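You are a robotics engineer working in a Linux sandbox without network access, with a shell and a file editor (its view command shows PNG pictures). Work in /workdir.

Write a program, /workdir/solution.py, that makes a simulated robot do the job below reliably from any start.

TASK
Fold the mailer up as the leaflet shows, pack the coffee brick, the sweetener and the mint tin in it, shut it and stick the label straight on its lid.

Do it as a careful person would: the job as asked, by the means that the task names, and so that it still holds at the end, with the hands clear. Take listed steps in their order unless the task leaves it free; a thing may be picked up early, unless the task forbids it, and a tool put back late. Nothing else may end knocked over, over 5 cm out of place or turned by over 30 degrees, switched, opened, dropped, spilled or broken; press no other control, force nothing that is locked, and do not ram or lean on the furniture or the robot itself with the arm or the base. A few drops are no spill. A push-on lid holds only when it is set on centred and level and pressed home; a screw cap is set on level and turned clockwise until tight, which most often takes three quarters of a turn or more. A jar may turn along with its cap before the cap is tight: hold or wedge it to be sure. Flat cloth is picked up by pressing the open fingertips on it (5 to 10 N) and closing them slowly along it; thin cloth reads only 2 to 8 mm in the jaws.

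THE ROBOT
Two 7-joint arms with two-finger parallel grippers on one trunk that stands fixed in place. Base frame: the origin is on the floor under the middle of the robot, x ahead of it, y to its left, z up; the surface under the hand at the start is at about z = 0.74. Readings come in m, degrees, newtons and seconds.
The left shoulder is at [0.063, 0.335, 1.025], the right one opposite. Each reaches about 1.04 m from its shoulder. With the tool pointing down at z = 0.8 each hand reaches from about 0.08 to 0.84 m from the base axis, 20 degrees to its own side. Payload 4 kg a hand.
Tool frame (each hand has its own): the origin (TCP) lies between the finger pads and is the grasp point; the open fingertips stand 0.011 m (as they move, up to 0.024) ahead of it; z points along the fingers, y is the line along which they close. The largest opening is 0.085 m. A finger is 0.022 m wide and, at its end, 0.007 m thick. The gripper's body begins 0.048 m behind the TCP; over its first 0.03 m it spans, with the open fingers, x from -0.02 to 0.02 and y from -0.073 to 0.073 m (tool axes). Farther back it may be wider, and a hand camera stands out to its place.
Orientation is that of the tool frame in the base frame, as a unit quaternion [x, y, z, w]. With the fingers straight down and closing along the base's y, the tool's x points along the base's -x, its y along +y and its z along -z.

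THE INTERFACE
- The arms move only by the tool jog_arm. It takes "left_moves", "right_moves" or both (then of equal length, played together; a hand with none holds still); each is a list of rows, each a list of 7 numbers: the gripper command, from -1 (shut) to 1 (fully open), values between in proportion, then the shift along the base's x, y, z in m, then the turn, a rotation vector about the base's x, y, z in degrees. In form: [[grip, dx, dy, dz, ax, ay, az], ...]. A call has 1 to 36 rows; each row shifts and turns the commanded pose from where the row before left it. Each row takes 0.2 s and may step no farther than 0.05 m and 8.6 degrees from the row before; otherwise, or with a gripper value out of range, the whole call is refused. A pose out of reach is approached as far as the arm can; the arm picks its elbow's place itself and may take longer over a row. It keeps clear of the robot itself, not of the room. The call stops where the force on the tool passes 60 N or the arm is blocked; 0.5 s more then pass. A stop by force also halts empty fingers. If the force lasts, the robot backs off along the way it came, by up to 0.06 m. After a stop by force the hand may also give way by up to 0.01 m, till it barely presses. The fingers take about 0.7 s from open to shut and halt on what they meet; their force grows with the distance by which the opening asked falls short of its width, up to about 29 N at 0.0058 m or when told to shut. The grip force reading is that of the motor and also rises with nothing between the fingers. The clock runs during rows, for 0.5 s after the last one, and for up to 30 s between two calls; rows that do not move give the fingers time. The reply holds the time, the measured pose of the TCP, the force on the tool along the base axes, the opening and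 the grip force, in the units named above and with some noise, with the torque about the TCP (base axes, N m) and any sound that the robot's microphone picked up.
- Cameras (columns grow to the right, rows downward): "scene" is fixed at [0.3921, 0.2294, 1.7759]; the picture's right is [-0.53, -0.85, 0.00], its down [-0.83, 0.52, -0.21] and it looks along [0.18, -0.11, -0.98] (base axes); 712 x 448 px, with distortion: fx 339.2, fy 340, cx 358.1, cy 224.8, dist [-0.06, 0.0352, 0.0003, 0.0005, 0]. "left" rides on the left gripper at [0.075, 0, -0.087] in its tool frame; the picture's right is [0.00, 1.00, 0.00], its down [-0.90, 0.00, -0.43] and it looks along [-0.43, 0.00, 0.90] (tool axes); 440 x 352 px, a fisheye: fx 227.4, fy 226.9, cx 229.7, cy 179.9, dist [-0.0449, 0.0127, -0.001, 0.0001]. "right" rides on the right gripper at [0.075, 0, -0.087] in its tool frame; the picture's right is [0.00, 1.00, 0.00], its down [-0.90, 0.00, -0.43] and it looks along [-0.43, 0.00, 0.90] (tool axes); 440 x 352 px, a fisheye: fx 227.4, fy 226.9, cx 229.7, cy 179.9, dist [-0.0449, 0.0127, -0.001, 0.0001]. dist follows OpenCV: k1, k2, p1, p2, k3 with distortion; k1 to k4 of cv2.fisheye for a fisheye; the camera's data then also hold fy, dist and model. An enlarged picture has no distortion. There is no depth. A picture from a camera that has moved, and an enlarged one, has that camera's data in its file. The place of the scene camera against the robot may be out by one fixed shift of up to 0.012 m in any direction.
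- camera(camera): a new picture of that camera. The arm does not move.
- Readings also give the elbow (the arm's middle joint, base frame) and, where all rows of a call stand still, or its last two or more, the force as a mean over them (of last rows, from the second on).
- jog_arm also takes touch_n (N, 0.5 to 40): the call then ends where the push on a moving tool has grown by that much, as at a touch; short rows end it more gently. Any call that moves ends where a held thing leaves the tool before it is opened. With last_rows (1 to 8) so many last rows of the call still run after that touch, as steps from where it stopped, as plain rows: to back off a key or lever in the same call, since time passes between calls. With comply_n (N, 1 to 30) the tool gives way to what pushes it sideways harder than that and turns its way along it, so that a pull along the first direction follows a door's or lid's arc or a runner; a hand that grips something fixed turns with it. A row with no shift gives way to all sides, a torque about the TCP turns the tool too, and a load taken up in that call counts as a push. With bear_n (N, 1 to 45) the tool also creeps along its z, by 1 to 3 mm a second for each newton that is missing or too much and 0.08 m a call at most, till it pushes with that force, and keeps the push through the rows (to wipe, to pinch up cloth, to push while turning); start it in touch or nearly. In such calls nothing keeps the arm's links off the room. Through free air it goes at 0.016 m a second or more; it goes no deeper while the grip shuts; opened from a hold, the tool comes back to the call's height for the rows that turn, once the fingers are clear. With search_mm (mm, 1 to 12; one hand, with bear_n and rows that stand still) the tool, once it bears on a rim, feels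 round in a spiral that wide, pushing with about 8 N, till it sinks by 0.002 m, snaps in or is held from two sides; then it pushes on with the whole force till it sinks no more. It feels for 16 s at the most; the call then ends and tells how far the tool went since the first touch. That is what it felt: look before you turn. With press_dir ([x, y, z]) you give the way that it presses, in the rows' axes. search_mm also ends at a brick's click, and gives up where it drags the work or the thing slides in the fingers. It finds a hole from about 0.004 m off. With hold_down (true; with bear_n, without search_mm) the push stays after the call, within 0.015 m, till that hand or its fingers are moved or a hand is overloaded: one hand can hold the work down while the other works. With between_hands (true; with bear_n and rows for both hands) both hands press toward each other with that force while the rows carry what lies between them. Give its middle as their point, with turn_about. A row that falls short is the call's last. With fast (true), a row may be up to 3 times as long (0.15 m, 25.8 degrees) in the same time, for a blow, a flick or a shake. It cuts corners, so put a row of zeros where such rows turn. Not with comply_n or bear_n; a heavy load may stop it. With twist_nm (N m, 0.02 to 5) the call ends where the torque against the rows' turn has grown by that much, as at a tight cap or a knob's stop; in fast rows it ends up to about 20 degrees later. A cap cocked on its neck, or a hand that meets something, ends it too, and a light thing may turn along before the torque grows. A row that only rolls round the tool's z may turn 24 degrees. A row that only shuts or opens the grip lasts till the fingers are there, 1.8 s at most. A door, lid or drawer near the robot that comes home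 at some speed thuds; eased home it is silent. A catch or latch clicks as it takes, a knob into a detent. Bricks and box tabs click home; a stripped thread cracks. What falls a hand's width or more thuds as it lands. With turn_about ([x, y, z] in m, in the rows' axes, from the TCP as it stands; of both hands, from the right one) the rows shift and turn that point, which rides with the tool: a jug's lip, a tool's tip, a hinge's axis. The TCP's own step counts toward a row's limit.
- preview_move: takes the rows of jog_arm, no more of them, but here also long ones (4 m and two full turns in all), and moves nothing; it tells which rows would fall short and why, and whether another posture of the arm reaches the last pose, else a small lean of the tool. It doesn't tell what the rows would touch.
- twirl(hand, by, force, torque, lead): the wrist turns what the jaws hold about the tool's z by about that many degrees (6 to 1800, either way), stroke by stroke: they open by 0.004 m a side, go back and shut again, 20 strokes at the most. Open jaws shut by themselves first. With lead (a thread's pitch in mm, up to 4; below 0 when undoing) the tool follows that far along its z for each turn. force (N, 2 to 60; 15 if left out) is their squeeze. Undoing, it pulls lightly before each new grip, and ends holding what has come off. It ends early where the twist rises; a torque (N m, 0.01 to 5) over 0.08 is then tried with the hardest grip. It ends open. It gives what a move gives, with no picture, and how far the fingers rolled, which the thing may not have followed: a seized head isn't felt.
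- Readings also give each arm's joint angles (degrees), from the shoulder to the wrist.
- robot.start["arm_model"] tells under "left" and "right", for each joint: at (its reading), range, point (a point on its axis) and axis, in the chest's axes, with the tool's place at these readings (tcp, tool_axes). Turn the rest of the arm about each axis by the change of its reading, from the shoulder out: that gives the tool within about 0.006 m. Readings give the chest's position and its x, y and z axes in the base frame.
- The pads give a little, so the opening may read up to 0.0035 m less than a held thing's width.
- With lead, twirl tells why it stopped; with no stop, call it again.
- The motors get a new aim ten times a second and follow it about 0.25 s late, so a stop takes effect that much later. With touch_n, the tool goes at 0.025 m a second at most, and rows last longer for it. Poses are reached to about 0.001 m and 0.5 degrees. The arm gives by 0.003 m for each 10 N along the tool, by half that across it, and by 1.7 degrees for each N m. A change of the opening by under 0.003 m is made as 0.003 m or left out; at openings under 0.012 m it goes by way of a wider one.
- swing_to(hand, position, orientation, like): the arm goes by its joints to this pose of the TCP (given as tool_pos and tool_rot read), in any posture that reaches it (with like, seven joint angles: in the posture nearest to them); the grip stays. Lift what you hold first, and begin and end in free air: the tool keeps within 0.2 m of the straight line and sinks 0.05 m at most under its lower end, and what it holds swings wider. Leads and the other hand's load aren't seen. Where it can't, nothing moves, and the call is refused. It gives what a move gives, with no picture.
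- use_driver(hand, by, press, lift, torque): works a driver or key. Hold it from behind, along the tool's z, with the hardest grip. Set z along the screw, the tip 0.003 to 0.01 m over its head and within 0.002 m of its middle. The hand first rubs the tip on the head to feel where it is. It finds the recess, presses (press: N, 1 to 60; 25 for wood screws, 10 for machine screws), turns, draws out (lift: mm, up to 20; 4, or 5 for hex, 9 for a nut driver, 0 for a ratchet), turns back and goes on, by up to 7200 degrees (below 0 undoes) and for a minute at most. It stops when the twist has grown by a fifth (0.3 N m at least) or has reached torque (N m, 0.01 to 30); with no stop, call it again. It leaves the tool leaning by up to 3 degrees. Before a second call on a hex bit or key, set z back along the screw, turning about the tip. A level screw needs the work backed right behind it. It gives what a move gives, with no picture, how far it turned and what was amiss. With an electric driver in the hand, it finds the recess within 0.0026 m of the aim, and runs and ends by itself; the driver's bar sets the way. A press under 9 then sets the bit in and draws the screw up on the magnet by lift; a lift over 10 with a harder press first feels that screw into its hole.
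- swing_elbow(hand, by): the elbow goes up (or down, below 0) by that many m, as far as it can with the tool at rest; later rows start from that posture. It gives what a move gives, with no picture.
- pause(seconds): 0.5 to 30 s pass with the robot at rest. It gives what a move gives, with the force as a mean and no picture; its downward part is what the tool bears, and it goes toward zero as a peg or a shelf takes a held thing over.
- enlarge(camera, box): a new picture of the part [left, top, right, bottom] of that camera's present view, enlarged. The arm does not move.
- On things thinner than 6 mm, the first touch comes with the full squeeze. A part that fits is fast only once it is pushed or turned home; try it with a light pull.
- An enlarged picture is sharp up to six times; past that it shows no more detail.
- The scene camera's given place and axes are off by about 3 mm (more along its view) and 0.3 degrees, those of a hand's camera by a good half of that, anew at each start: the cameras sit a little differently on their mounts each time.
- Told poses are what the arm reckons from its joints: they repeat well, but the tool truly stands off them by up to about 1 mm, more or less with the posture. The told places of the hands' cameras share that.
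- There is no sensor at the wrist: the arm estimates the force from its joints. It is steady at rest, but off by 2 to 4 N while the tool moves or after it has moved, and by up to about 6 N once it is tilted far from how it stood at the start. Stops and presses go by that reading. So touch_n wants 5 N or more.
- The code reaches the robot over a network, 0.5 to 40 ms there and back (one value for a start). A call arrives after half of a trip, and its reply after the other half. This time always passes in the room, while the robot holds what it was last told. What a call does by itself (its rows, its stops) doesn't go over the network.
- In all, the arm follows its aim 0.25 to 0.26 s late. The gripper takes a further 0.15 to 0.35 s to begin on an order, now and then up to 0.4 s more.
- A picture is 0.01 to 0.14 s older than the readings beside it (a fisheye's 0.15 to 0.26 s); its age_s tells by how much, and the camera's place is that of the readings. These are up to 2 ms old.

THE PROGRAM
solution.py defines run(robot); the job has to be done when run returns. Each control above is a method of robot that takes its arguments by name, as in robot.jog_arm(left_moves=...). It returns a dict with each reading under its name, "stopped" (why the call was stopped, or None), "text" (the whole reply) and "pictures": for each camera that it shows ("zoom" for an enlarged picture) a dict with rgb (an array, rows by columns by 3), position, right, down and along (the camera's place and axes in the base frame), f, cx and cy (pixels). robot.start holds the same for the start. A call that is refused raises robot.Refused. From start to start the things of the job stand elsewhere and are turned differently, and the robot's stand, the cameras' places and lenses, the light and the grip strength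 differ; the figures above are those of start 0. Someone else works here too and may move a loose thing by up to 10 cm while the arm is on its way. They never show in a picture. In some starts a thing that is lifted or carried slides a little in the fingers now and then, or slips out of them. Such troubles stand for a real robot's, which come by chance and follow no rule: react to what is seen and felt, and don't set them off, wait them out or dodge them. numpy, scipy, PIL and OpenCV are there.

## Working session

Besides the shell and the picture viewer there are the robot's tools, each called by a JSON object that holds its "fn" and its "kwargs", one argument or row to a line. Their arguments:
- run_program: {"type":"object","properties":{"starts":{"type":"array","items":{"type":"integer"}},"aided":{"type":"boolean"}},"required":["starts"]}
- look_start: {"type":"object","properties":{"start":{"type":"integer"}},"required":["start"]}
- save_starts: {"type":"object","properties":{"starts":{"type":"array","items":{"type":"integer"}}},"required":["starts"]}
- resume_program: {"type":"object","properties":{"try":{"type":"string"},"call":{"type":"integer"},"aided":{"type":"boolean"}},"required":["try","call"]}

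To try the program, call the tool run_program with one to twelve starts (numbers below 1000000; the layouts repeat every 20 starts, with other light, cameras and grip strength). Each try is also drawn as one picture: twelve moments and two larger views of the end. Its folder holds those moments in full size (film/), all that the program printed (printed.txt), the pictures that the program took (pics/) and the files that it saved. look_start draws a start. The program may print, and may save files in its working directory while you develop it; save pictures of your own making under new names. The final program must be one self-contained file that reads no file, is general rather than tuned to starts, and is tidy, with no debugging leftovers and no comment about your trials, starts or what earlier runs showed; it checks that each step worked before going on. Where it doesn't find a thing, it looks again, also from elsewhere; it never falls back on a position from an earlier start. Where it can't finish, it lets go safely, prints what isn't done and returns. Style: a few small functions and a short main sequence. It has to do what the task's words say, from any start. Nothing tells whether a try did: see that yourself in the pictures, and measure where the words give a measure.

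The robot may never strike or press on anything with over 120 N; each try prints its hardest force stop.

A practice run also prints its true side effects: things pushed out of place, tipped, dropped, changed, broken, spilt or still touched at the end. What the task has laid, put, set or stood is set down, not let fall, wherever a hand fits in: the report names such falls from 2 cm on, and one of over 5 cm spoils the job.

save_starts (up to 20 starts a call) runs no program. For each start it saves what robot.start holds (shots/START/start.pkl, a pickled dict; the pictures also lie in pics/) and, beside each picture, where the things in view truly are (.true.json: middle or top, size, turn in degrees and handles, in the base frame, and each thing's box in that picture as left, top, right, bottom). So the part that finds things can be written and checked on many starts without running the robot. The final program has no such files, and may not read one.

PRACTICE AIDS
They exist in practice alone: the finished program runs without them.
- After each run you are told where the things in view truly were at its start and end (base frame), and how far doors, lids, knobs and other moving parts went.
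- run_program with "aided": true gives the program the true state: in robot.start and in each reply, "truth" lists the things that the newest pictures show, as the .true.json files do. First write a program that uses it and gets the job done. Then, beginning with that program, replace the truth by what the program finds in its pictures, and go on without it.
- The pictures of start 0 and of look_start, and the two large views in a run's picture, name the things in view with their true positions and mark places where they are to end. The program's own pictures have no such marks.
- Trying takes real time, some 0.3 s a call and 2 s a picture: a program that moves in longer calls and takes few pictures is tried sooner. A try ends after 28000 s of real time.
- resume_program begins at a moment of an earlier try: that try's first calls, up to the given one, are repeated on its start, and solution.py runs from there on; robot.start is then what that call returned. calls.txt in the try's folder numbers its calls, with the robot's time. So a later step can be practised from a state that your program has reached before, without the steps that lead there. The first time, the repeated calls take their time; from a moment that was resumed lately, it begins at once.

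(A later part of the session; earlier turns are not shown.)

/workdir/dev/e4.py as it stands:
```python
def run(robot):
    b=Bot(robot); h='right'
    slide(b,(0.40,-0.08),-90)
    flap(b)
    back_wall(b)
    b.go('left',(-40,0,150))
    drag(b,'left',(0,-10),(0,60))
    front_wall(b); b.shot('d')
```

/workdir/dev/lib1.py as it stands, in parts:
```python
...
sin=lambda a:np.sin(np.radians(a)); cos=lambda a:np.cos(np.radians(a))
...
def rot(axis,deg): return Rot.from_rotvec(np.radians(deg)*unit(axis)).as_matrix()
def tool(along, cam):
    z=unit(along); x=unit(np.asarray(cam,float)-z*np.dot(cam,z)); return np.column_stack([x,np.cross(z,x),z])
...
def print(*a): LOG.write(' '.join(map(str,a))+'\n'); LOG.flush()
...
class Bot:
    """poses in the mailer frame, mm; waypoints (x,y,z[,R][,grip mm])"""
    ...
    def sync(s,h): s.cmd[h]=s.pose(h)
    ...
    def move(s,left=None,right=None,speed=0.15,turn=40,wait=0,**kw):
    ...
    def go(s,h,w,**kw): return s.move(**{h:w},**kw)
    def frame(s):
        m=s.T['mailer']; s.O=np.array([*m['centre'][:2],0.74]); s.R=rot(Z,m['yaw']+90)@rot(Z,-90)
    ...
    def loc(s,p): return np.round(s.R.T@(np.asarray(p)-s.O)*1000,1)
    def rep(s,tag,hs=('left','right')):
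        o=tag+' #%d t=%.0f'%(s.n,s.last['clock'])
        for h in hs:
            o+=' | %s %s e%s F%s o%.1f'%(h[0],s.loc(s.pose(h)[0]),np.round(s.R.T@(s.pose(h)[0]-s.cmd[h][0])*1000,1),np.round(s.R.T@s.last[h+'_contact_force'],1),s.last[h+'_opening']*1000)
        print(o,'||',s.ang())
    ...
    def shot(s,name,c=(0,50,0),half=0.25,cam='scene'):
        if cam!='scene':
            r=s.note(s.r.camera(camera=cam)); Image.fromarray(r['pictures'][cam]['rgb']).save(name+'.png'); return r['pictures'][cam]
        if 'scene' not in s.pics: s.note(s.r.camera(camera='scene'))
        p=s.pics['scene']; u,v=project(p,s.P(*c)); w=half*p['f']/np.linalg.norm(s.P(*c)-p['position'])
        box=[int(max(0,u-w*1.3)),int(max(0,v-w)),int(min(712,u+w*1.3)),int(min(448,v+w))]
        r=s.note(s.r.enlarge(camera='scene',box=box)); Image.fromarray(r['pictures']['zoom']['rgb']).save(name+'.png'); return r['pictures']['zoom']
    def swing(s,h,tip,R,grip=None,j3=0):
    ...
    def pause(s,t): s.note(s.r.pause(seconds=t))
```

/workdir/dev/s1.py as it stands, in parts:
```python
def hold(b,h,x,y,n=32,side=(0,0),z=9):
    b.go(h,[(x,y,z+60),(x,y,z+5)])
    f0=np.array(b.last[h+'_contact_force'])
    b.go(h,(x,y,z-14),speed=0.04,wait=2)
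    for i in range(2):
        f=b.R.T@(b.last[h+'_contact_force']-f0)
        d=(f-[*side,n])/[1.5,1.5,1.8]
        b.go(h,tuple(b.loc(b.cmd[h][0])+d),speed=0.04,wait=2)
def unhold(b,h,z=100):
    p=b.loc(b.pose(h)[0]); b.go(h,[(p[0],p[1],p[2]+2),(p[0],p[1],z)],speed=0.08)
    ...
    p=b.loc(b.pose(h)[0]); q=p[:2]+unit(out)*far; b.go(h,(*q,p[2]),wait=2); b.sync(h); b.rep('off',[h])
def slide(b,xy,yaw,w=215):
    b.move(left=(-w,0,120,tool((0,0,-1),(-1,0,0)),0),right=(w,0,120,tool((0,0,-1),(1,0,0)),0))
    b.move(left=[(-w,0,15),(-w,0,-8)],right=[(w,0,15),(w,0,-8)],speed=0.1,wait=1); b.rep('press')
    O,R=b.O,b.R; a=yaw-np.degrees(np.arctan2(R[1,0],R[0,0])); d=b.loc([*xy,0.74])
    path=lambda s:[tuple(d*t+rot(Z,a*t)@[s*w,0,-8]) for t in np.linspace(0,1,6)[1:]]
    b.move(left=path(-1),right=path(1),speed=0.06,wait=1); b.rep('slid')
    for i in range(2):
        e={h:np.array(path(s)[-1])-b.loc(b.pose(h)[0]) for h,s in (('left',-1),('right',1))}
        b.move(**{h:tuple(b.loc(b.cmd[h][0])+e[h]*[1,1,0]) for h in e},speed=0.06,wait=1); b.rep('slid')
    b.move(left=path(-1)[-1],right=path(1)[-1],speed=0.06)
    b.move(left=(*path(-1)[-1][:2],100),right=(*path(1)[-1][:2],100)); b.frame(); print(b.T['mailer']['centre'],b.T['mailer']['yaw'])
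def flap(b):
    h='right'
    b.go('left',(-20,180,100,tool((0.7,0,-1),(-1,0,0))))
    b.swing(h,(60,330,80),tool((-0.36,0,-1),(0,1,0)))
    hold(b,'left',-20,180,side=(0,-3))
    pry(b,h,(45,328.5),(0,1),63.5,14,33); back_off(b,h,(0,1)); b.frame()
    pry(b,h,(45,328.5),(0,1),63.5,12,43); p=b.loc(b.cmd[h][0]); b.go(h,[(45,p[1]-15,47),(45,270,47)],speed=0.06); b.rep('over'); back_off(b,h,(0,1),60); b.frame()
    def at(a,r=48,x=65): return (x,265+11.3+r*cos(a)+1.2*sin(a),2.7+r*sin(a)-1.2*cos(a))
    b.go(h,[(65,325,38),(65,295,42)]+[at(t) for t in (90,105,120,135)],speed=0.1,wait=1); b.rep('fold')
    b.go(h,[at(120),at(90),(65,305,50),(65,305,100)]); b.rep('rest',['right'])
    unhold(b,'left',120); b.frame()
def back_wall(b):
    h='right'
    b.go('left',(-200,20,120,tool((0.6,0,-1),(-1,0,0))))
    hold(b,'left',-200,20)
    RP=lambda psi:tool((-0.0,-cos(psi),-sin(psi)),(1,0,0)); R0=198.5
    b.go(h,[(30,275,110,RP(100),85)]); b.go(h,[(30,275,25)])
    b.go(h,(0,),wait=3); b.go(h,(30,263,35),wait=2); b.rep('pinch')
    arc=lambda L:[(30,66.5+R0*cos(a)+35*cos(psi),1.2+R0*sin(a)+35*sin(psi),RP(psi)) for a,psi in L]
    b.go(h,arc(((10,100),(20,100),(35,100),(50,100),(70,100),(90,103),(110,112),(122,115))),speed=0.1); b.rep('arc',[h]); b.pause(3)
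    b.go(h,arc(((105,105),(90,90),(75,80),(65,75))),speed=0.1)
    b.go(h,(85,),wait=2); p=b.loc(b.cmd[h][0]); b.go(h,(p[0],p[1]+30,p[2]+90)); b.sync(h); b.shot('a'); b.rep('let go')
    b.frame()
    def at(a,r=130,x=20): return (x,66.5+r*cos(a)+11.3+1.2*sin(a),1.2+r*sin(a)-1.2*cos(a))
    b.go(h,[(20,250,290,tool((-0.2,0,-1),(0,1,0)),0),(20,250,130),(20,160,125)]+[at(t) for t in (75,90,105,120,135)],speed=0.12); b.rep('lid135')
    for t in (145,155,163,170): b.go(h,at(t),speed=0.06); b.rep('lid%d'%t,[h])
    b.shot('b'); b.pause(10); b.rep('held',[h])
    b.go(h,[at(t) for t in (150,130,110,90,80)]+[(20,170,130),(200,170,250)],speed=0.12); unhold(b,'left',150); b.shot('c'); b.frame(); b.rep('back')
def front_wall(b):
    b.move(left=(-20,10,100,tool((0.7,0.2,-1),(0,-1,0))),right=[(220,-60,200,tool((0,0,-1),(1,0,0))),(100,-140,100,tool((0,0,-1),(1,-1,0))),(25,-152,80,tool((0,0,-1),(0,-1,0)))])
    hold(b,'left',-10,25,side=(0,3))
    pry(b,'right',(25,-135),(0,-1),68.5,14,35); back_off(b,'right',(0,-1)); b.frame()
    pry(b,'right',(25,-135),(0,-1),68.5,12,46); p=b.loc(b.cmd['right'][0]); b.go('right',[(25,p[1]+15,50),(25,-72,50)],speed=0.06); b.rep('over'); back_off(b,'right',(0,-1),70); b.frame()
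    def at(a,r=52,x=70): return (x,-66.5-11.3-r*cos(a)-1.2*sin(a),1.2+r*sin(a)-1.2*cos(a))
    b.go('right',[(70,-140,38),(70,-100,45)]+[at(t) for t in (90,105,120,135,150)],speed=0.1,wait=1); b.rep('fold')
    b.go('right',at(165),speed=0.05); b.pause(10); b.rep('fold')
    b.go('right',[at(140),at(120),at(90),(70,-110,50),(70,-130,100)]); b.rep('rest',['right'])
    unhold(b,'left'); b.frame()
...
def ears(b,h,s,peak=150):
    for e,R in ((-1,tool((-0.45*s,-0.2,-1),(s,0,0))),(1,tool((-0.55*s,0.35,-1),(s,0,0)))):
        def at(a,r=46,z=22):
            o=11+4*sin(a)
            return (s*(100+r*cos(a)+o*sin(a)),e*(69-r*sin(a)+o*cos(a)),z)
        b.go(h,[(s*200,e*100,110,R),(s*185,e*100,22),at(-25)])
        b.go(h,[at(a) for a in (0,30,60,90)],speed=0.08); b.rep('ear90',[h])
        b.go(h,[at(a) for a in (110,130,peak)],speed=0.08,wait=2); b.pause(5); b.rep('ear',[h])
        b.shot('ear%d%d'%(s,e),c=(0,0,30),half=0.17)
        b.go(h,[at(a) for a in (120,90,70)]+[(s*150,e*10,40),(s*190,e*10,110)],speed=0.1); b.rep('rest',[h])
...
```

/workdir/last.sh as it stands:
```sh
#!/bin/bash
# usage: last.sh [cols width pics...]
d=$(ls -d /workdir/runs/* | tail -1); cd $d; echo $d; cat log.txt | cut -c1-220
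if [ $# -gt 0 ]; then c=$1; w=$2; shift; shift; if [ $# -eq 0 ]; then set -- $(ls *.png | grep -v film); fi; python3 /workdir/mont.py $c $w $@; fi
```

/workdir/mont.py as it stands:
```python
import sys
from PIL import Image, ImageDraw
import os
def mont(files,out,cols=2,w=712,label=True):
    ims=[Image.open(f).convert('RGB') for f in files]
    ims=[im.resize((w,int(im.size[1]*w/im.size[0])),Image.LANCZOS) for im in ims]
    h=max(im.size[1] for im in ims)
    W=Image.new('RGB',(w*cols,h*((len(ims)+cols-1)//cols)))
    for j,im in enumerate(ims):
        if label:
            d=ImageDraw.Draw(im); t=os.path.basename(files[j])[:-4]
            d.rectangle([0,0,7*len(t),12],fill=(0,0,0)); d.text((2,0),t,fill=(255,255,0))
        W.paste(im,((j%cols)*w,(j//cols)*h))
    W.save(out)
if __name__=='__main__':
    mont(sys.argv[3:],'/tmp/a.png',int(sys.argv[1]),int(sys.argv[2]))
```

{"fn": "run_program", "kwargs": {
  "starts": [2],
  "aided": true
}}

```text
start 2: the program ran to its end; ended at 173 s after 80 calls; force stops 0; side effects: none; picture: runs/029_start2/film.png
truly, at the start (base frame, m): mailer middle [0.445, -0.063, 0.741], turned -80.0 degrees; coffee brick middle [0.381, 0.233, 0.751], turned -73.0 degrees; mailer inside top [0.449, -0.063, 0.743], turned -80.0 degrees; sweetener middle [0.478, 0.256, 0.75], turned 18.0 degrees; mint tin middle [0.58, 0.189, 0.75], turned -108.0 degrees; label middle [0.611, -0.319, 0.815], turned -100.0 degrees; mailer right outer wall middle [0.469, -0.199, 0.741], turned to 0.0 degrees (shut 90.0, open 0.0); mailer right wall top middle [0.476, -0.236, 0.741], turned to 0.0 degrees (shut 90.0, open 0.0); mailer right back ear middle [0.566, -0.174, 0.741], turned to 0.0 degrees (shut 90.0, open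 0.0); mailer right inner wall middle [0.483, -0.273, 0.741], turned to 0.0 degrees (shut 90.0, open 0.0); mailer right front ear middle [0.37, -0.209, 0.741], turned to -0.0 degrees (shut 90.0, open 0.0); label feeder middle [0.646, -0.325, 0.777], turned -100.0 degrees; mailer left back ear middle [0.52, 0.082, 0.741], turned to 0.0 degrees (shut 90.0, open 0.0); mailer left inner wall middle [0.407, 0.146, 0.741], turned to 0.0 degrees (shut 90.0, open 0.0); mailer back wall middle [0.544, -0.045, 0.741], turned to -0.0 degrees (shut 90.0, open 0.0); mailer left lid wing middle [0.622, 0.089, 0.741], turned to 0.0 degrees (shut 90.0, open 0.0)
truly, at the end (base frame, m): mailer middle [0.413, -0.075, 0.741], turned -87.0 degrees; coffee brick middle [0.381, 0.233, 0.751], turned -73.0 degrees; mailer inside top [0.417, -0.075, 0.743], turned -87.0 degrees; sweetener middle [0.478, 0.256, 0.75], turned 18.0 degrees; mint tin middle [0.58, 0.189, 0.75], turned -108.0 degrees; label middle [0.611, -0.319, 0.815], turned -100.0 degrees; mailer right front ear middle [0.335, -0.2, 0.776], turned to -42.6 degrees (shut 90.0, open 0.0); mailer front wall middle [0.349, -0.078, 0.776], turned to 95.4 degrees (shut 90.0, open 0.0); mailer back wall middle [0.514, -0.07, 0.742], turned to 0.0 degrees (shut 90.0, open 0.0); mailer left outer wall middle [0.406, 0.063, 0.742], turned to 0.0 degrees (shut 90.0, open 0.0); mailer left front ear middle [0.323, 0.043, 0.776], turned to -42.6 degrees (shut 90.0, open 0.0); mailer left back ear middle [0.506, 0.06, 0.742], turned to 0.0 degrees (shut 90.0, open 0.0); mailer right outer wall middle [0.419, -0.213, 0.742], turned to 0.0 degrees (shut 90.0, open 0.0); mailer left wall top middle [0.405, 0.101, 0.742], turned to -0.4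 degrees (shut 90.0, open 0.0); mailer right wall top middle [0.421, -0.25, 0.742], turned to -0.4 degrees (shut 90.0, open 0.0); mailer right back ear middle [0.518, -0.2, 0.742], turned to 0.2 degrees (shut 90.0, open 0.0)
truly, parts that move: mailer right outer wall turns from 90 (shut) to 0 (open) degrees: 0 at the start, 0 to 0.1 on the way, 0 at the end; mailer right wall top turns from 90 (shut) to 0 (open) degrees: 0 at the start, -0.5 to 0 on the way, -0.4 at the end; mailer right back ear turns from 90 (shut) to 0 (open) degrees: 0 at the start, 0 to 0.2 on the way, 0.2 at the end; mailer right inner wall turns from 90 (shut) to 0 (open) degrees: 0 at the start, 0 to 0.6 on the way, 0.4 at the end; mailer right front ear turns from 90 (shut) to 0 (open) degrees: -0 at the start, -75.4 to 0.1 on the way, -42.6 at the end; mailer left back ear turns from 90 (shut) to 0 (open) degrees: 0 at the start, 0 to 0 on the way, 0 at the end; mailer left inner wall turns from 90 (shut) to 0 (open) degrees: 0 at the start, 0 to 0.7 on the way, 0.5 at the end; mailer back wall turns from 90 (shut) to 0 (open) degrees: -0 at the start, -0 to -0 on the way, 0 at the end
```

```bash
cd /workdir; ./last.sh 2 600
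```

```text
/workdir/runs/029_start2
   TEXT right hand out of reach, approached as far as the arm can: row 10 (row 10: joint 6, 7 at its end (1 is at the shoulder); short by 0.005 m and 4.0 degrees)
   STOP 
   TEXT right hand out of reach, approached as far as the arm can: row 6 (row 6: joint 6, 7 at its end (1 is at the shoulder); short by 0.02 m and 1.0 degrees)
   STOP 
press #2 t=5 | l [-216.7    5.    33.7] e[0. 0. 0.] F[ 0.7 -0.  -0.2] o0.0 | r [211.2   1.2  54.2] e[0. 0. 0.] F[0.4 0.1 2.3] o0.0 || [0. 0.] -80.0 0 
slid #3 t=8 | l [-205.4   -4.4    2.7] e[-2.6  5.6 10.7] F[-7.   5.1 25.5] o0.0 | r [220.5 -77.4   3.1] e[-0.2  7.2 11.1] F[-1.9 10.3 24.2] o0.0 || [  7.2 -22.6] -85.0 0 
slid #4 t=9 | l [-203.1   -7.9    2.8] e[-2.8  7.7 10.8] F[-6.6  9.7 23.7] o0.0 | r [221.3 -85.4   2.9] e[ 0.6  6.4 10.9] F[ 0.5  8.5 24.5] o0.0 || [  8.5 -26.9] -85.0 0 
slid #5 t=10 | l [-203.    -7.9    2.8] e[-3.1  9.7 10.8] F[-7.6 11.5 24.2] o0.0 | r [221.3 -85.5   2.9] e[ 1.2  5.6 10.9] F[ 2.5  6.4 25.7] o0.0 || [  8.5 -26.9] -85.0 0 
[0.419, -0.076, 0.742] -85.0
   TEXT left hand out of reach, approached as far as the arm can: row 7 (row 7: joint 7 at its end (1 is at the shoulder); short by 0.028 m and 5.0 degrees)
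   STOP 
   swing right [10.4, 71.0, 8.4, 23.9, -27.8, 84.8, -0.2]
   TEXT left hand out of reach, approached as far as the arm can: row 1 (row 1: joint 7 at its end (1 is at the shoulder); short by 0.022 m and 0.0 degrees)
   STOP 
   TEXT left hand out of reach, approached as far as the arm can: row 1 (row 1: joint 7 at its end (1 is at the shoulder); short by 0.004 m and 0.0 degrees)
   STOP 
   TEXT left hand out of reach, approached as far as the arm can: row 3 (row 3: joint 7 at its end (1 is at the shoulder); short by 0.005 m and 0.0 degrees)
   STOP 
   TEXT left hand out of reach, approached as far as the arm can: row 3 (row 3: joint 7 at its end (1 is at the shoulder); short by 0.005 m and 0.0 degrees)
   STOP 
down #15 t=30 | r [ 44.9 346.4   2.3] e[-0.1  0.6  3.8] F[-0.4 -1.7  5.1] o0.0 || [0. 0.] -85.0 0 
bear #16 t=32 | l [-84.8 126.1  70.7] e[ 0.1  0.  -0.1] F[0.4 0.8 0.6] o0.0 | r [ 45.8 319.8   2.1] e[0. 0. 0.] F[0.2 2.1 5.3] o0.0 || [ -2.7 -18.8] -86.0 0 
pried #17 t=35 | r [ 44.4 260.9  30.8] e[0. 0. 0.] F[0.1 0.8 0.7] o0.0 || [ -4.6 -29.7] -86.0 0 
off #18 t=36 | r [ 45.  285.5  29.3] e[0. 0. 0.] F[0.2 0.4 0.4] o0.0 || [ -4.6 -29.7] -86.0 0 
down #20 t=38 | r [ 44.5 346.8   2.3] e[-0.5  1.   3.8] F[-0.1 -1.   5.7] o0.0 || [0. 0.] -86.0 0 
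bear #21 t=41 | l [-82.9 154.4  70.7] e[ 0.1  0.  -0.1] F[0.3 0.7 0.4] o0.0 | r [ 45.  324.3   2.3] e[0. 0. 0.] F[0.2 2.9 4.2] o0.0 || [ -2.  -14.9] -87.0 0 
pried #22 t=44 | r [ 44.  252.5  39.7] e[0. 0. 0.] F[-0.3  0.1  0.2] o0.0 || [ -2.7 -23.9] -87.0 0 
over #23 t=45 | l [-82.9 154.4  70.8] e[ 0.1 -0.   0. ] F[0.4 0.6 0.5] o0.0 | r [ 45.8 269.9  46.7] e[ 0.8 -0.1 -0.3] F[ 0.2 -0.5  1.3] o0.0 || [ -2.7 -23.9] -87.0 0 
off #24 t=47 | r [ 46.3 329.4  46.7] e[0. 0. 0.] F[ 1.2 -0.7  1.5] o0.0 || [ -2.7 -23.9] -87.0 0 
fold #25 t=49 | l [-83.2 176.8  70.7] e[ 0.2 -0.  -0.1] F[0.3 0.8 0.2] o0.0 | r [ 64.8 243.8  38.4] e[-0.2  0.6  0.9] F[-0.2  1.5  1.2] o0.0 || [0. 0.] -87.0 0 
rest #26 t=51 | r [ 65. 305. 100.] e[-0.  0. -0.] F[-0.1  0.3  1.6] o0.0 || [0. 0.] -87.0 0 
pinch #36 t=67 | l [-198.5   19.5    8.3] e[ 1.5  2.1 14.8] F[ 0.2  1.4 34.7] o0.0 | r [ 30.1 263.3  35.5] e[0.1 0.3 0.5] F[ 0.2 -0.2  1.1] o0.0 || [0. 0.] -87.0 0 
arc #37 t=72 | r [ 29.5 -53.8 201. ] e[-0.5 -0.3 -0.3] F[0.9 1.1 1.1] o0.0 || [0. 0.] -87.0 0 
let go #42 t=84 | l [-198.5   19.5    8.3] e[ 1.5  2.1 14.8] F[ 0.4  1.4 34.2] o0.0 | r [ 30.  190.  304.4] e[0. 0. 0.] F[-1.   0.8 -0.7] o85.2 || [0. 0.] -87.0 0 
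lid135 #43 t=91 | l [-198.5   19.5    8.3] e[ 1.5  2.1 14.8] F[ 0.1  1.3 34.8] o0.0 | r [ 19.8 -14.7  93.8] e[-0.2 -1.4 -0.2] F[0.2 0.8 0.9] o0.0 || [0. 0.] -87.0 0 
lid145 #44 t=92 | r [ 19.7 -29.1  77.1] e[-0.3 -1.1  0.4] F[-0.1 -0.2 -0.4] o0.0 || [0. 0.] -87.0 0 
lid155 #45 t=93 | r [ 19.8 -40.4  57.4] e[-0.2 -0.9  0.2] F[0.5 0.4 0.7] o0.0 || [0. 0.] -87.0 0 
lid163 #46 t=94 | r [ 20.3 -47.   40.9] e[ 0.3 -0.8  0.5] F[ 0.1 -0.2  0.6] o0.0 || [0. 0.] -87.0 0 
lid170 #47 t=95 | r [ 20.1 -51.1  24.7] e[ 0.1 -1.1 -0.2] F[-0.1 -1.2  1.9] o0.0 || [0. 0.] -87.0 0 
held #49 t=106 | r [ 19.9 -50.9  25.1] e[-0.1 -0.8  0.1] F[-0.3 -1.1  1.9] o0.0 || [0. 0.] -87.0 0 
back #52 t=114 | l [-198.4   18.6  150.3] e[-0.  -0.9  0.3] F[0.7 1.9 1.1] o0.0 | r [200.2 168.7 250. ] e[ 0.2 -1.3  0. ] F[-0.1  0.1  0. ] o0.0 || [0. 0.] -87.0 0 
drag #57 t=121 | l [ 1.4 50.8  8.6] e[ 1.4  0.8 10.6] F[ 0.   2.2 17.8] o0.0 || [ 4.5 46.8] -88.0 0 
down #65 t=136 | r [  25.1 -153.2   -1.6] e[ 0.1 -0.9 -0.1] F[-0.1  0.5  1.5] o0.0 || [0. 0.] -88.0 0 
bear #66 t=138 | l [-9.4 24.8  5.7] e[ 3.7  3.8 19.2] F[ 0.8  4.4 31.9] o0.0 | r [  26.1 -145.6   -1.5] e[0. 0. 0.] F[ -0.2 -14.    4.6] o0.0 || [0. 0.] -88.0 0 
pried #67 t=141 | r [  26.3 -135.5   34.3] e[0. 0. 0.] F[  0.4 -10.9   0.6] o0.0 || [0. 1.] -87.0 0 fw=31
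off #68 t=142 | r [  25.  -153.2   35.2] e[0. 0. 0.] F[-0.3  1.   0.6] o0.0 || [0. 1.] -87.0 0 fw=9
down #70 t=145 | r [  25.9 -152.2   -1.7] e[ 0.9  0.1 -0.2] F[0.6 0.7 1.7] o0.0 || [0. 0.] -87.0 0 fw=9
bear #71 t=147 | l [-9.4 24.6  5.7] e[ 3.4  4.3 19.2] F[ 1.1  5.  31.8] o0.0 | r [  25.7 -145.6   -2.5] e[0. 0. 0.] F[ -1.9 -10.9   2.5] o0.0 || [0. 0.] -87.0 0 fw=8
pried #72 t=150 | r [  25.9 -117.    45.9] e[0. 0. 0.] F[ 0.4 -4.  -2.5] o0.0 || [0. 0.] -87.0 0 fw=56
over #73 t=152 | l [-9.4 24.6  5.7] e[ 3.4  4.3 19.2] F[ 0.8  4.7 32.1] o0.0 | r [ 24.6 -71.5  51.2] e[-0.4  0.5  1.2] F[ 0.1 -4.2  3.7] o0.0 || [0. 0.] -87.0 0 fw=98
off #74 t=153 | r [  24.6 -138.9   52.1] e[0. 0. 0.] F[-0.  -0.7  1. ] o0.0 || [0. 0.] -87.0 0 fw=47
fold #75 t=157 | l [-9.4 24.6  5.7] e[ 3.4  4.3 19.2] F[ 1.2  5.  31.7] o0.0 | r [ 69.9 -37.1  32.3] e[-0.1 -3.7  4.1] F[ 0.6 -8.7 13.5] o0.0 || [0. 0.] -87.0 0 fw=144 lfe=-19 rfe=-19
fold #77 t=168 | l [-9.5 24.6  5.7] e[ 3.3  4.3 19.2] F[ 1.   5.1 31.8] o0.0 | r [ 69.7 -30.1  20. ] e[-0.3 -2.2  4.2] F[ 1.5 -7.4 13.2] o0.0 || [0. 0.] -87.0 0 fw=160 lfe=-75 rfe=-75
rest #78 t=171 | r [  70.1 -129.6   99.9] e[ 0.1  0.4 -0.1] F[0.2 0.4 0. ] o0.0 || [0. 0.] -87.0 0 fw=95 lfe=-43 rfe=-43
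```

View /tmp/a.png

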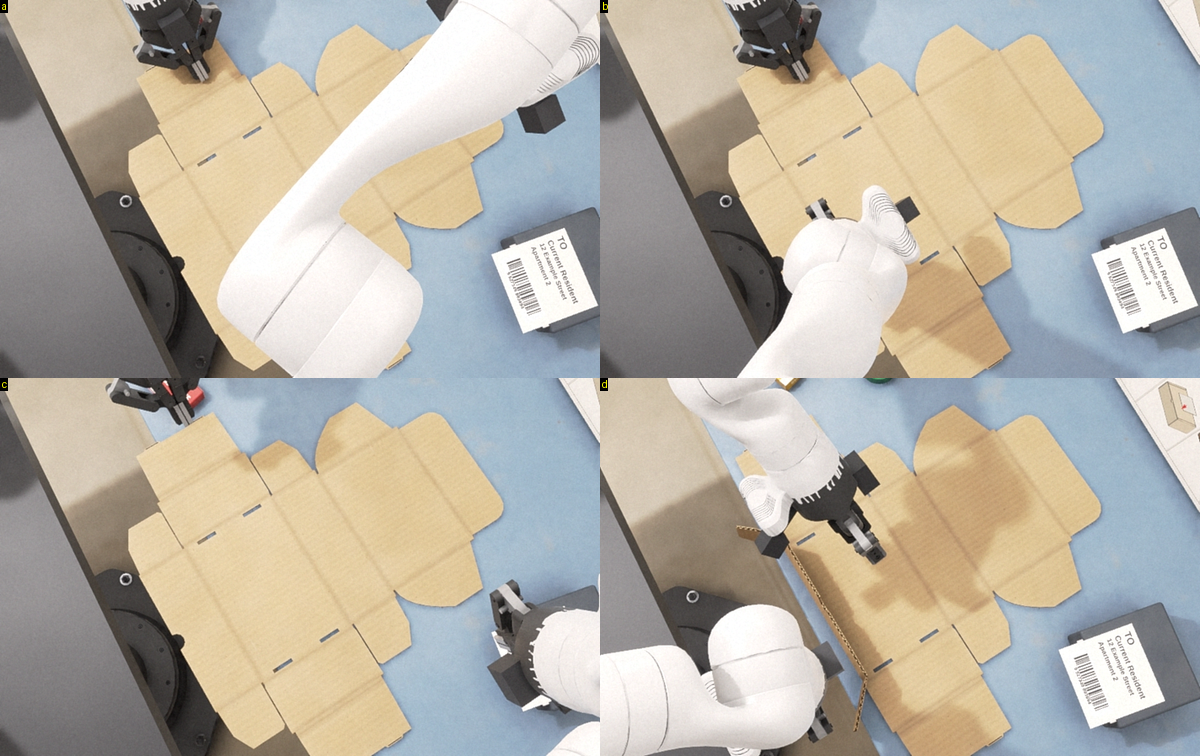

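```bash
cd /workdir; python3 - <<'EOF'
s=open('dev/s1.py').read()
a=s.index('def slide'); b=s.index('def flap')
s=s[:a]+'''def slide(b,xy,yaw,dg=1):
    at=lambda s,o,z:np.array((s*(173.3+o),s*dg*(74.3+o),z))
    H=(('left',-1),('right',1))
    for h,s in H: b.swing(h,at(s,9,100),tool((0,0,-1),(s,0,0)),0)
    b.move(**{h:[tuple(at(s,9,10))] for h,s in H})
    b.move(**{h:[tuple(at(s,9,-0.7)),tuple(at(s,-2.5,-0.7))] for h,s in H},speed=0.03,wait=1); b.rep('caged')
    a=yaw-np.degrees(np.arctan2(b.R[1,0],b.R[0,0])); d=b.loc([*xy,0.74])
    b.move(**{h:[(*(d*t+rot(Z,a*t)@at(s,-2.5,-0.7)),rot(Z,a*t)@tool((0,0,-1),(s,0,0))) for t in np.linspace(0,1,6)[1:]] for h,s in H},speed=0.08,wait=1); b.rep('slid')
    b.O=np.array([*xy,0.74]); b.R=rot(Z,yaw)
    b.move(**{h:[tuple(at(s,-2.5,0.5)),tuple(at(s,9,1)),tuple(at(s,9,100))] for h,s in H},speed=0.1); b.rep('free')
    b.frame(); print(b.T['mailer']['centre'],b.T['mailer']['yaw'])
'''+s[b:]
s=s.replace("b.go('right',at(165),speed=0.05)","b.go('right',at(158),speed=0.05)")
open('dev/s1.py','w').write(s)
EOF
cat dev/lib1.py dev/s1.py dev/e4.py > solution.py
```

```text
(no output)
```

{"fn": "run_program", "kwargs": {
  "starts": [2],
  "aided": true
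}}

```text
start 2: the program ran to its end; ended at 194 s after 81 calls; force stops 0; side effects: none; picture: runs/030_start2/film.png
truly, at the start (base frame, m): mailer middle [0.445, -0.063, 0.741], turned -80.0 degrees; coffee brick middle [0.381, 0.233, 0.751], turned -73.0 degrees; mailer inside top [0.449, -0.063, 0.743], turned -80.0 degrees; sweetener middle [0.478, 0.256, 0.75], turned 18.0 degrees; mint tin middle [0.58, 0.189, 0.75], turned -108.0 degrees; label middle [0.611, -0.319, 0.815], turned -100.0 degrees; mailer right outer wall middle [0.469, -0.199, 0.741], turned to 0.0 degrees (shut 90.0, open 0.0); mailer right wall top middle [0.476, -0.236, 0.741], turned to 0.0 degrees (shut 90.0, open 0.0); mailer right back ear middle [0.566, -0.174, 0.741], turned to 0.0 degrees (shut 90.0, open 0.0); mailer right inner wall middle [0.483, -0.273, 0.741], turned to 0.0 degrees (shut 90.0, open 0.0); mailer right front ear middle [0.37, -0.209, 0.741], turned to -0.0 degrees (shut 90.0, open 0.0); label feeder middle [0.646, -0.325, 0.777], turned -100.0 degrees; mailer left back ear middle [0.52, 0.082, 0.741], turned to 0.0 degrees (shut 90.0, open 0.0); mailer left inner wall middle [0.407, 0.146, 0.741], turned to 0.0 degrees (shut 90.0, open 0.0); mailer back wall middle [0.544, -0.045, 0.741], turned to -0.0 degrees (shut 90.0, open 0.0); mailer left lid wing middle [0.622, 0.089, 0.741], turned to 0.0 degrees (shut 90.0, open 0.0)
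truly, at the end (base frame, m): mailer middle [0.497, -0.22, 0.741], turned -123.0 degrees; coffee brick middle [0.381, 0.233, 0.751], turned -73.0 degrees; mailer inside top [0.5, -0.223, 0.743], turned -123.0 degrees; sweetener middle [0.478, 0.256, 0.75], turned 18.0 degrees; mint tin middle [0.58, 0.189, 0.75], turned -108.0 degrees; label middle [0.611, -0.319, 0.815], turned -100.0 degrees; mailer lid middle [0.562, -0.263, 0.872], turned to 23.3 degrees (shut 90.0, open 0.0); mailer back wall middle [0.561, -0.262, 0.775], turned to 74.0 degrees (shut 90.0, open 0.0); mailer left lid wing middle [0.626, -0.163, 0.873], turned to 1.4 degrees (shut 90.0, open 0.0); mailer right front ear middle [0.361, -0.281, 0.775], turned to -33.2 degrees (shut 90.0, open 0.0); mailer tuck flap middle [0.545, -0.252, 0.965], turned to 14.6 degrees (shut 90.0, open 0.0); mailer front wall middle [0.443, -0.185, 0.776], turned to 92.5 degrees (shut 90.0, open 0.0); mailer left back ear middle [0.636, -0.156, 0.772], turned to -10.3 degrees (shut 90.0, open 0.0); mailer right lid wing middle [0.497, -0.361, 0.873], turned to 0.1 degrees (shut 90.0, open 0.0); mailer left outer wall middle [0.572, -0.105, 0.742], turned to 0.1 degrees (shut 90.0, open 0.0); mailer left front ear middle [0.497, -0.071, 0.775], turned to -33.2 degrees (shut 90.0, open 0.0)
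truly, parts that move: mailer right outer wall turns from 90 (shut) to 0 (open) degrees: 0 at the start, 0 to 0 on the way, 0 at the end; mailer right wall top turns from 90 (shut) to 0 (open) degrees: 0 at the start, 0 to 0 on the way, 0 at the end; mailer right back ear turns from 90 (shut) to 0 (open) degrees: 0 at the start, -10.4 to 0 on the way, -10.4 at the end; mailer right inner wall turns from 90 (shut) to 0 (open) degrees: 0 at the start, 0 to 0 on the way, 0 at the end; mailer right front ear turns from 90 (shut) to 0 (open) degrees: -0 at the start, -61.1 to 0.1 on the way, -33.2 at the end; mailer left back ear turns from 90 (shut) to 0 (open) degrees: 0 at the start, -24.1 to 0.1 on the way, -10.3 at the end; mailer left inner wall turns from 90 (shut) to 0 (open) degrees: 0 at the start, 0 to 4.2 on the way, 0.5 at the end; mailer back wall turns from 90 (shut) to 0 (open) degrees: -0 at the start, -0.1 to 146.3 on the way, 74 at the end
```

```bash
cd /workdir; ./last.sh 2 600
```

```text
/workdir/runs/030_start2
   swing left [90.9, 42.6, 79.0, 120.6, -49.4, 60.9, -86.0]
   swing right [43.0, 47.5, 56.3, 90.1, -42.1, 66.0, -57.3]
caged #6 t=29 | l [-173.3  -74.4    0.2] e[-2.5 -2.6  0.9] F[-4.9 -6.6  4.4] o0.0 | r [173.7  73.4   0.6] e[2.9 1.6 1.3] F[3.9 3.  2.3] o0.0 || [ 0.8 -1.2] -80.0 0 
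slid #7 t=32 | l [-174.5  -87.3    0.3] e[-2.7  1.   1. ] F[-5.9  0.2  3.7] o0.0 | r [193.6  -5.5   0.4] e[4.  0.8 1.1] F[5.4 2.6 2.8] o0.0 || [ 10.1 -46.5] -91.0 0 
free #8 t=34 | l [-181.7  -83.2  100.4] e[0.6 0.1 0.4] F[-0.1  0.7  0.2] o0.0 | r [182.5  83.2 100.5] e[ 0.2 -0.1  0.5] F[ 0.3 -0.5 -0.4] o0.0 || [-0. -1.] -90.0 0 
[0.399, -0.08, 0.742] -90.0
   swing right [9.9, 62.1, 10.4, 44.4, -30.3, 74.3, 3.3]
down #16 t=48 | r [ 44.8 345.9   2. ] e[-0.2  0.1  3.5] F[ 1.  -1.8  6.5] o0.0 || [1. 1.] -90.0 0 
bear #17 t=50 | l [-18.9 178.9   8.8] e[ 6.3  2.3 22.9] F[ 0.1 -2.9 32.5] o0.0 | r [ 47.5 338.6   2.7] e[0. 0. 0.] F[ 0.2 13.3  1. ] o0.0 || [-1.  0.] -91.0 0 
pried #18 t=53 | r [ 48.  329.2  33.7] e[0. 0. 0.] F[ 1.8 11.5  2.1] o0.0 || [-2. -1.] -91.0 0 tf=30
off #19 t=54 | r [ 44.8 346.5  29.6] e[0. 0. 0.] F[-0.1 -0.3  1.1] o0.0 || [-2. -1.] -91.0 0 tf=9
down #21 t=56 | r [ 45.4 345.8   2.2] e[0.4 0.  3.7] F[ 0.8 -1.2  6.3] o0.0 || [0. 0.] -91.0 0 tf=9
bear #22 t=59 | l [-20.  179.1   8.8] e[ 6.3  1.9 22.9] F[ 0.1 -3.5 32.7] o0.0 | r [ 45.9 338.5   3.4] e[0. 0. 0.] F[-0.8 11.7  1.7] o0.0 || [0. 0.] -92.0 0 tf=10
pried #23 t=62 | r [ 45.9 318.   41.1] e[0. 0. 0.] F[1.2 6.8 1.8] o0.0 || [-1. -0.] -92.0 0 tf=49
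over #24 t=63 | l [-19.9 179.    8.8] e[ 6.4  1.8 22.9] F[ 0.3 -3.4 32.6] o0.0 | r [ 44.9 269.   45.2] e[-0.1 -1.  -1.8] F[0.  5.1 1.5] o0.0 || [-1. -0.] -92.0 0 tf=102
off #25 t=64 | r [ 44.7 325.3  42.4] e[0. 0. 0.] F[-0.9 -1.5  0.4] o0.0 || [-1. -0.] -92.0 0 tf=49
fold #26 t=67 | l [-22.  178.7   8.8] e[ 6.4  1.9 22.9] F[ 0.2 -3.4 32.5] o0.0 | r [ 64.9 243.9  39.4] e[-0.1  0.7  1.9] F[1.1 3.9 3.3] o0.0 || [0. 0.] -92.0 0 tf=134
rest #27 t=69 | r [ 64.4 305.9  99.6] e[-0.6  0.9 -0.4] F[ 0.  -0.9  0.5] o0.0 || [0. 0.] -92.0 0 tf=68
pinch #37 t=86 | l [-199.5   19.7    8.4] e[ 1.9  4.1 15.9] F[ 0.9  2.9 31.6] o0.0 | r [ 29.6 263.5  34.1] e[-0.4  0.5 -0.9] F[-2.1  0.8 -0.8] o3.2 || [0.9 2. ] -91.0 0 lid=2 tf=96
arc #38 t=92 | r [ 29.9 -52.3 199.5] e[-0.1  1.2 -1.8] F[-0.4  2.9 -1.6] o3.2 || [ 0. -1.] -92.0 0 bw=119 liw=4 low=-7 lwt=3 lid=6 tf=-10
   TEXT right hand out of reach, approached as far as the arm can: row 4 (row 4: joint 6 at its end (1 is at the shoulder); short by 0.019 m and 0.0 degrees)
   STOP 
let go #43 t=102 | l [-199.6   19.4    8.4] e[ 1.9  3.8 15.9] F[ 0.6  2.4 31.8] o0.0 | r [ 30.5 183.9 285.1] e[0. 0. 0.] F[-0.9 -0.2 -0.8] o85.2 || [ 1. -1.] -92.0 0 bw=59 tf=12
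lid135 #44 t=110 | l [-200.6   20.4    8.4] e[ 1.9  3.8 15.9] F[ 0.5  2.4 31.8] o0.0 | r [ 20.  -13.2  94.6] e[0.  0.1 0.6] F[-0.9  1.8  1.9] o0.0 || [0. 0.] -92.0 0 bw=134 lid=4 tf=22
lid145 #45 t=111 | r [ 19.8 -26.   78.4] e[-0.2  2.   1.6] F[-0.   3.4  2.5] o0.0 || [0. 0.] -92.0 0 bw=138 lbe=-3 lid=14 tf=22
lid155 #46 t=112 | r [ 19.9 -38.6  58.5] e[-0.1  1.   1.2] F[-0.4  2.2  3.5] o0.0 || [0. 0.] -92.0 0 bw=140 lbe=-6 lid=31 tf=22
lid163 #47 t=113 | r [ 19.4 -43.8  42.6] e[-0.6  2.4  2.2] F[-0.5  1.6  5.5] o0.0 || [0. 0.] -92.0 0 bw=142 lbe=-10 lid=44 tf=22
lid170 #48 t=114 | r [ 19.5 -47.4  30.1] e[-0.5  2.6  5.1] F[ 2.   1.5 12. ] o0.0 || [0. 0.] -92.0 0 bw=144 fw=-5 lbe=-14 lid=53
held #50 t=125 | r [ 19.3 -49.5  28.2] e[-0.7  0.5  3.2] F[ 0.7 -0.4  9.6] o0.0 || [0. 0.] -92.0 0 bw=146 fw=-6 lbe=-24 lid=50
back #53 t=132 | l [-199.9   19.8  149.9] e[-0.3 -0.6 -0.1] F[0.8 1.2 0.5] o0.0 | r [201.1 170.8 250.1] e[0.1 0.8 0.1] F[-0.6 -1.1  1. ] o0.0 || [0. 0.] -92.0 0 lbe=-10 lid=28 tf=13
drag #58 t=140 | l [ 2.3 53.1  8.5] e[ 2.3  3.1 10.5] F[ 1.1  3.8 17.4] o0.0 || [138.5 102.9] -123.0 0 bw=138 lbe=-10 llw=3 lid=40 tf=15
   TEXT right hand out of reach, approached as far as the arm can: row 28 (row 28: the arm would meet the other arm; short by 0.008 m and 5.0 degrees)
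   STOP 
   TEXT right hand out of reach, approached as far as the arm can: row 3 (row 3: the arm would meet the other arm; short by 0.009 m and 0.0 degrees)
   STOP 
down #66 t=157 | r [  25.4 -151.7    0.6] e[0.4 0.6 2.1] F[1.4 0.9 5.4] o0.0 || [0.8 0.5] -123.0 0 bw=76 lbe=-10 lid=25 rbe=-10
bear #67 t=160 | l [-10.1  25.8   5.4] e[ 1.8  8.5 26.1] F[-1.4  4.3 30. ] o0.0 | r [  25.9 -145.2    0.6] e[0. 0. 0.] F[  1.  -14.2   8.3] o0.0 || [0.8 0.5] -123.0 0 bw=76 lbe=-10 lid=25 rbe=-10
pried #68 t=163 | r [  27.  -136.5   32.2] e[0. 0. 0.] F[  2.  -12.5   0.8] o0.0 || [1.1 1.9] -123.0 0 bw=76 fw=27 lbe=-10 lid=25 rbe=-10
off #69 t=164 | r [  25.6 -153.1   33. ] e[0. 0. 0.] F[ 0.5 -0.9  0.1] o0.0 || [1.1 1.9] -123.0 0 bw=76 fw=7 lbe=-10 lid=25 rbe=-10
   TEXT right hand out of reach, approached as far as the arm can: row 3 (row 3: the arm would meet the other arm; short by 0.009 m and 0.0 degrees)
   STOP 
down #71 t=166 | r [  25.1 -152.2    0.2] e[0.1 0.1 1.7] F[-0.2  0.3  6.4] o0.0 || [0. 0.] -123.0 0 bw=76 fw=7 lbe=-10 lid=25 rbe=-10
bear #72 t=168 | l [-11.1  24.9   5.5] e[ 1.9  9.5 26.1] F[-0.9  6.6 29.4] o0.0 | r [  24.8 -145.4    0.6] e[0. 0. 0.] F[  0.1 -11.7   7.9] o0.0 || [0. 0.] -123.0 0 bw=76 fw=7 lbe=-10 lid=25 rbe=-10
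pried #73 t=172 | r [  24.9 -124.    43.7] e[0. 0. 0.] F[ 0.2 -7.   0.8] o0.0 || [0. 0.] -123.0 0 bw=76 fw=48 lbe=-10 lid=25 rbe=-10
over #74 t=174 | l [-11.1  25.    5.5] e[ 2.   9.6 26.1] F[-1.   6.3 29.6] o0.0 | r [ 24.4 -70.5  50.1] e[-0.6  1.5  0.1] F[-0.2 -4.3  1.1] o0.0 || [0. 0.] -123.0 0 bw=76 fw=99 lbe=-10 lid=25
off #75 t=176 | r [  23.3 -136.3   50.8] e[0. 0. 0.] F[0.7 0.7 0.8] o0.0 || [0. 0.] -123.0 0 bw=76 fw=48 lbe=-10 lid=25 rbe=-10
fold #76 t=179 | l [-11.1  25.    5.5] e[ 2.   9.6 26.1] F[-1.   6.6 29.5] o0.0 | r [ 70.  -36.6  32.1] e[-0.  -3.2  3.9] F[  2.7 -11.3  13.4] o0.0 || [0. 0.] -123.0 0 bw=76 fw=144 lbe=-10 lfe=-18 lid=25 rbe=-10 rfe=-18
fold #78 t=190 | l [-11.1  25.    5.5] e[ 2.   9.6 26.1] F[-0.9  6.5 29.3] o0.0 | r [ 69.8 -31.2  23.4] e[-0.2 -1.2  1.6] F[-0.6 -5.9  6.9] o0.0 || [0. 0.] -123.0 0 bw=76 fw=156 lbe=-10 lfe=-61 lid=25 rbe=-10 rfe=-61
rest #79 t=192 | r [  70.2 -129.4   99.2] e[ 0.2  0.6 -0.8] F[-0.4  1.   0.1] o0.0 || [0. 0.] -123.0 0 bw=76 fw=93 lbe=-10 lfe=-33 lid=25 rbe=-10 rfe=-33
```

View /tmp/a.png

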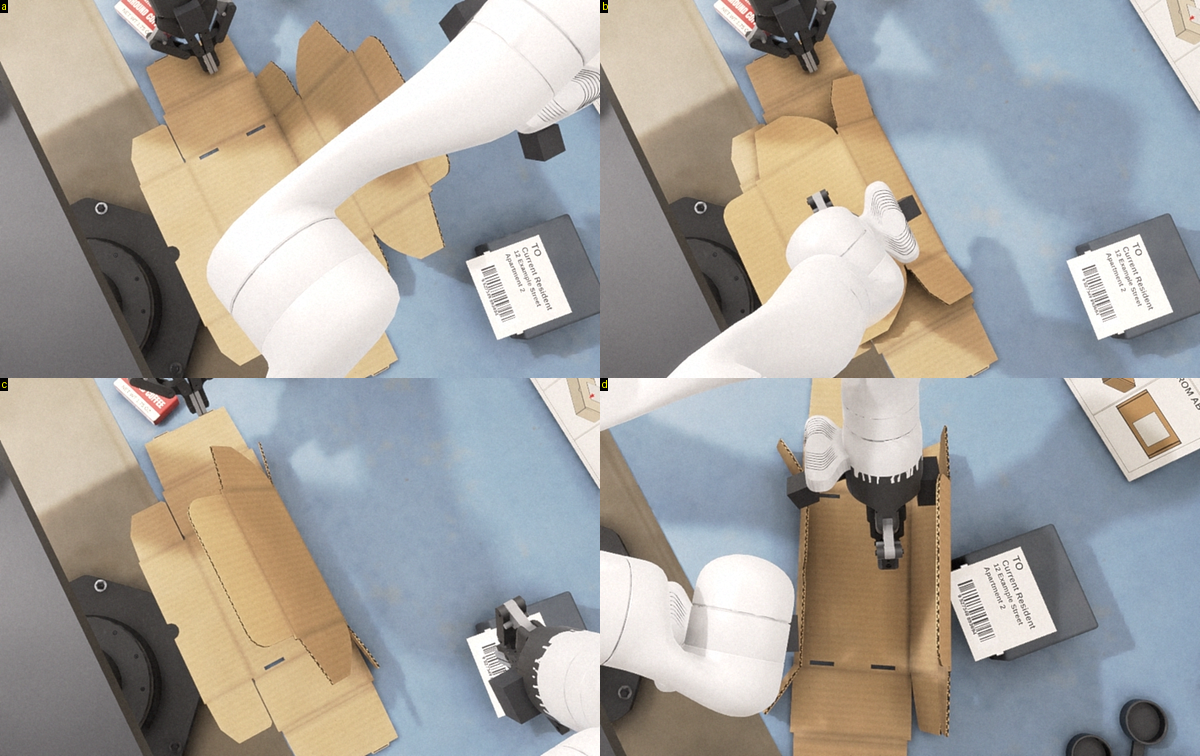

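```bash
cd /workdir; python3 - <<'EOF'
s=open('dev/s1.py').read()
a=s.index("    b.go(h,arc(((105,105)"); b=s.index('def front_wall')
s=s[:a]+'''    b.go(h,arc(((105,105),(90,92))),speed=0.1)
    b.go(h,(85,),wait=2); p=b.loc(b.cmd[h][0]); b.go(h,(p[0],p[1]+30,p[2]+60)); b.sync(h); b.shot('a'); b.rep('let go')
def back_over(b):
    h='right'
    def at(a,r=130,x=20): return (x,66.5+r*cos(a)+11.3+1.2*sin(a),1.2+r*sin(a)-1.2*cos(a))
    b.go(h,[(20,250,290,tool((-0.2,0,-1),(0,1,0)),0),(20,250,130),(20,160,125)]+[at(t) for t in (75,90,105,120)]+[at(122,90),at(124,52)],speed=0.12); b.rep('lid124')
    for t in (135,145,152,158): b.go(h,at(t,52),speed=0.06); b.rep('lid%d'%t,[h])
    b.shot('b'); b.pause(10); b.rep('held',[h])
    b.go(h,[at(t,52) for t in (140,120,100)]+[(20,140,60),(200,170,200)],speed=0.12); unhold(b,'left',150); b.sync('left'); b.shot('c'); b.frame(); b.rep('back')
def shove(b,h,d):
    b.go(h,[(-200,-20,150,tool((0.5,0.25,-1),(0,-1,0))),(0,0,100),(0,30,15),(0,65.3-11.3+d,15)],speed=0.1); b.go(h,[(0,30+d,15),(0,d,100)]); b.frame(); b.rep('shoved')
'''+s[b:]
open('dev/s1.py','w').write(s)
EOF
cat > dev/e4.py <<'EOF'
def run(robot):
    b=Bot(robot); h='right'
    back_over(b)
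    shove(b,'left',60)
    front_wall(b); b.shot('d')
    b.go('right',[(200,-100,150,tool((0,0,-1),(1,-1,0))),(200,-100,150,tool((-0.45,0,-1),(1,0,0)))])
    b.go('left',(-40,-5,100,tool((0.7,0.1,-1),(-1,0,0))))
    hold(b,'left',-40,0)
    ears(b,'right',1,130)
EOF
sed -i 's/b.go(h,\[at(a) for a in (110,130,peak)\]/b.go(h,[at(a) for a in (110,peak)]/; s/b.go(h,\[(s\*200,e\*100,110,R),(s\*185,e\*100,22),at(-25)\])/b.go(h,[(s*200,e*125,110,R),(s*170,e*125,22),at(-50)])/; s/for a in (0,30,60,90)\],speed=0.08); b.rep(.ear90.,\[h\])/for a in (-25,0,30,60,90)],speed=0.08); b.rep("ear90",[h])/' dev/s1.py; sed -n '/^def ears/,/^def side_c/p' dev/s1.py
cat dev/lib1.py dev/s1.py dev/e4.py > solution.py; sed -n '41,45p' runs/030_start2/calls.txt
```

```text
def ears(b,h,s,peak=150):
    for e,R in ((-1,tool((-0.45*s,-0.2,-1),(s,0,0))),(1,tool((-0.55*s,0.35,-1),(s,0,0)))):
        def at(a,r=46,z=22):
            o=11+4*sin(a)
            return (s*(100+r*cos(a)+o*sin(a)),e*(69-r*sin(a)+o*cos(a)),z)
        b.go(h,[(s*200,e*125,110,R),(s*170,e*125,22),at(-50)])
        b.go(h,[at(a) for a in (-25,0,30,60,90)],speed=0.08); b.rep("ear90",[h])
        b.go(h,[at(a) for a in (110,peak)],speed=0.08,wait=2); b.pause(5); b.rep('ear',[h])
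        b.shot('ear%d%d'%(s,e),c=(0,0,30),half=0.17)
        b.go(h,[at(a) for a in (120,90,70)]+[(s*150,e*10,40),(s*190,e*10,110)],speed=0.1); b.rep('rest',[h])
def side_crease(b,h,s):
41 100.6 s jog_arm
42 102.3 s jog_arm
43 102.3 s enlarge
44 109.9 s jog_arm
45 110.8 s jog_arm
```

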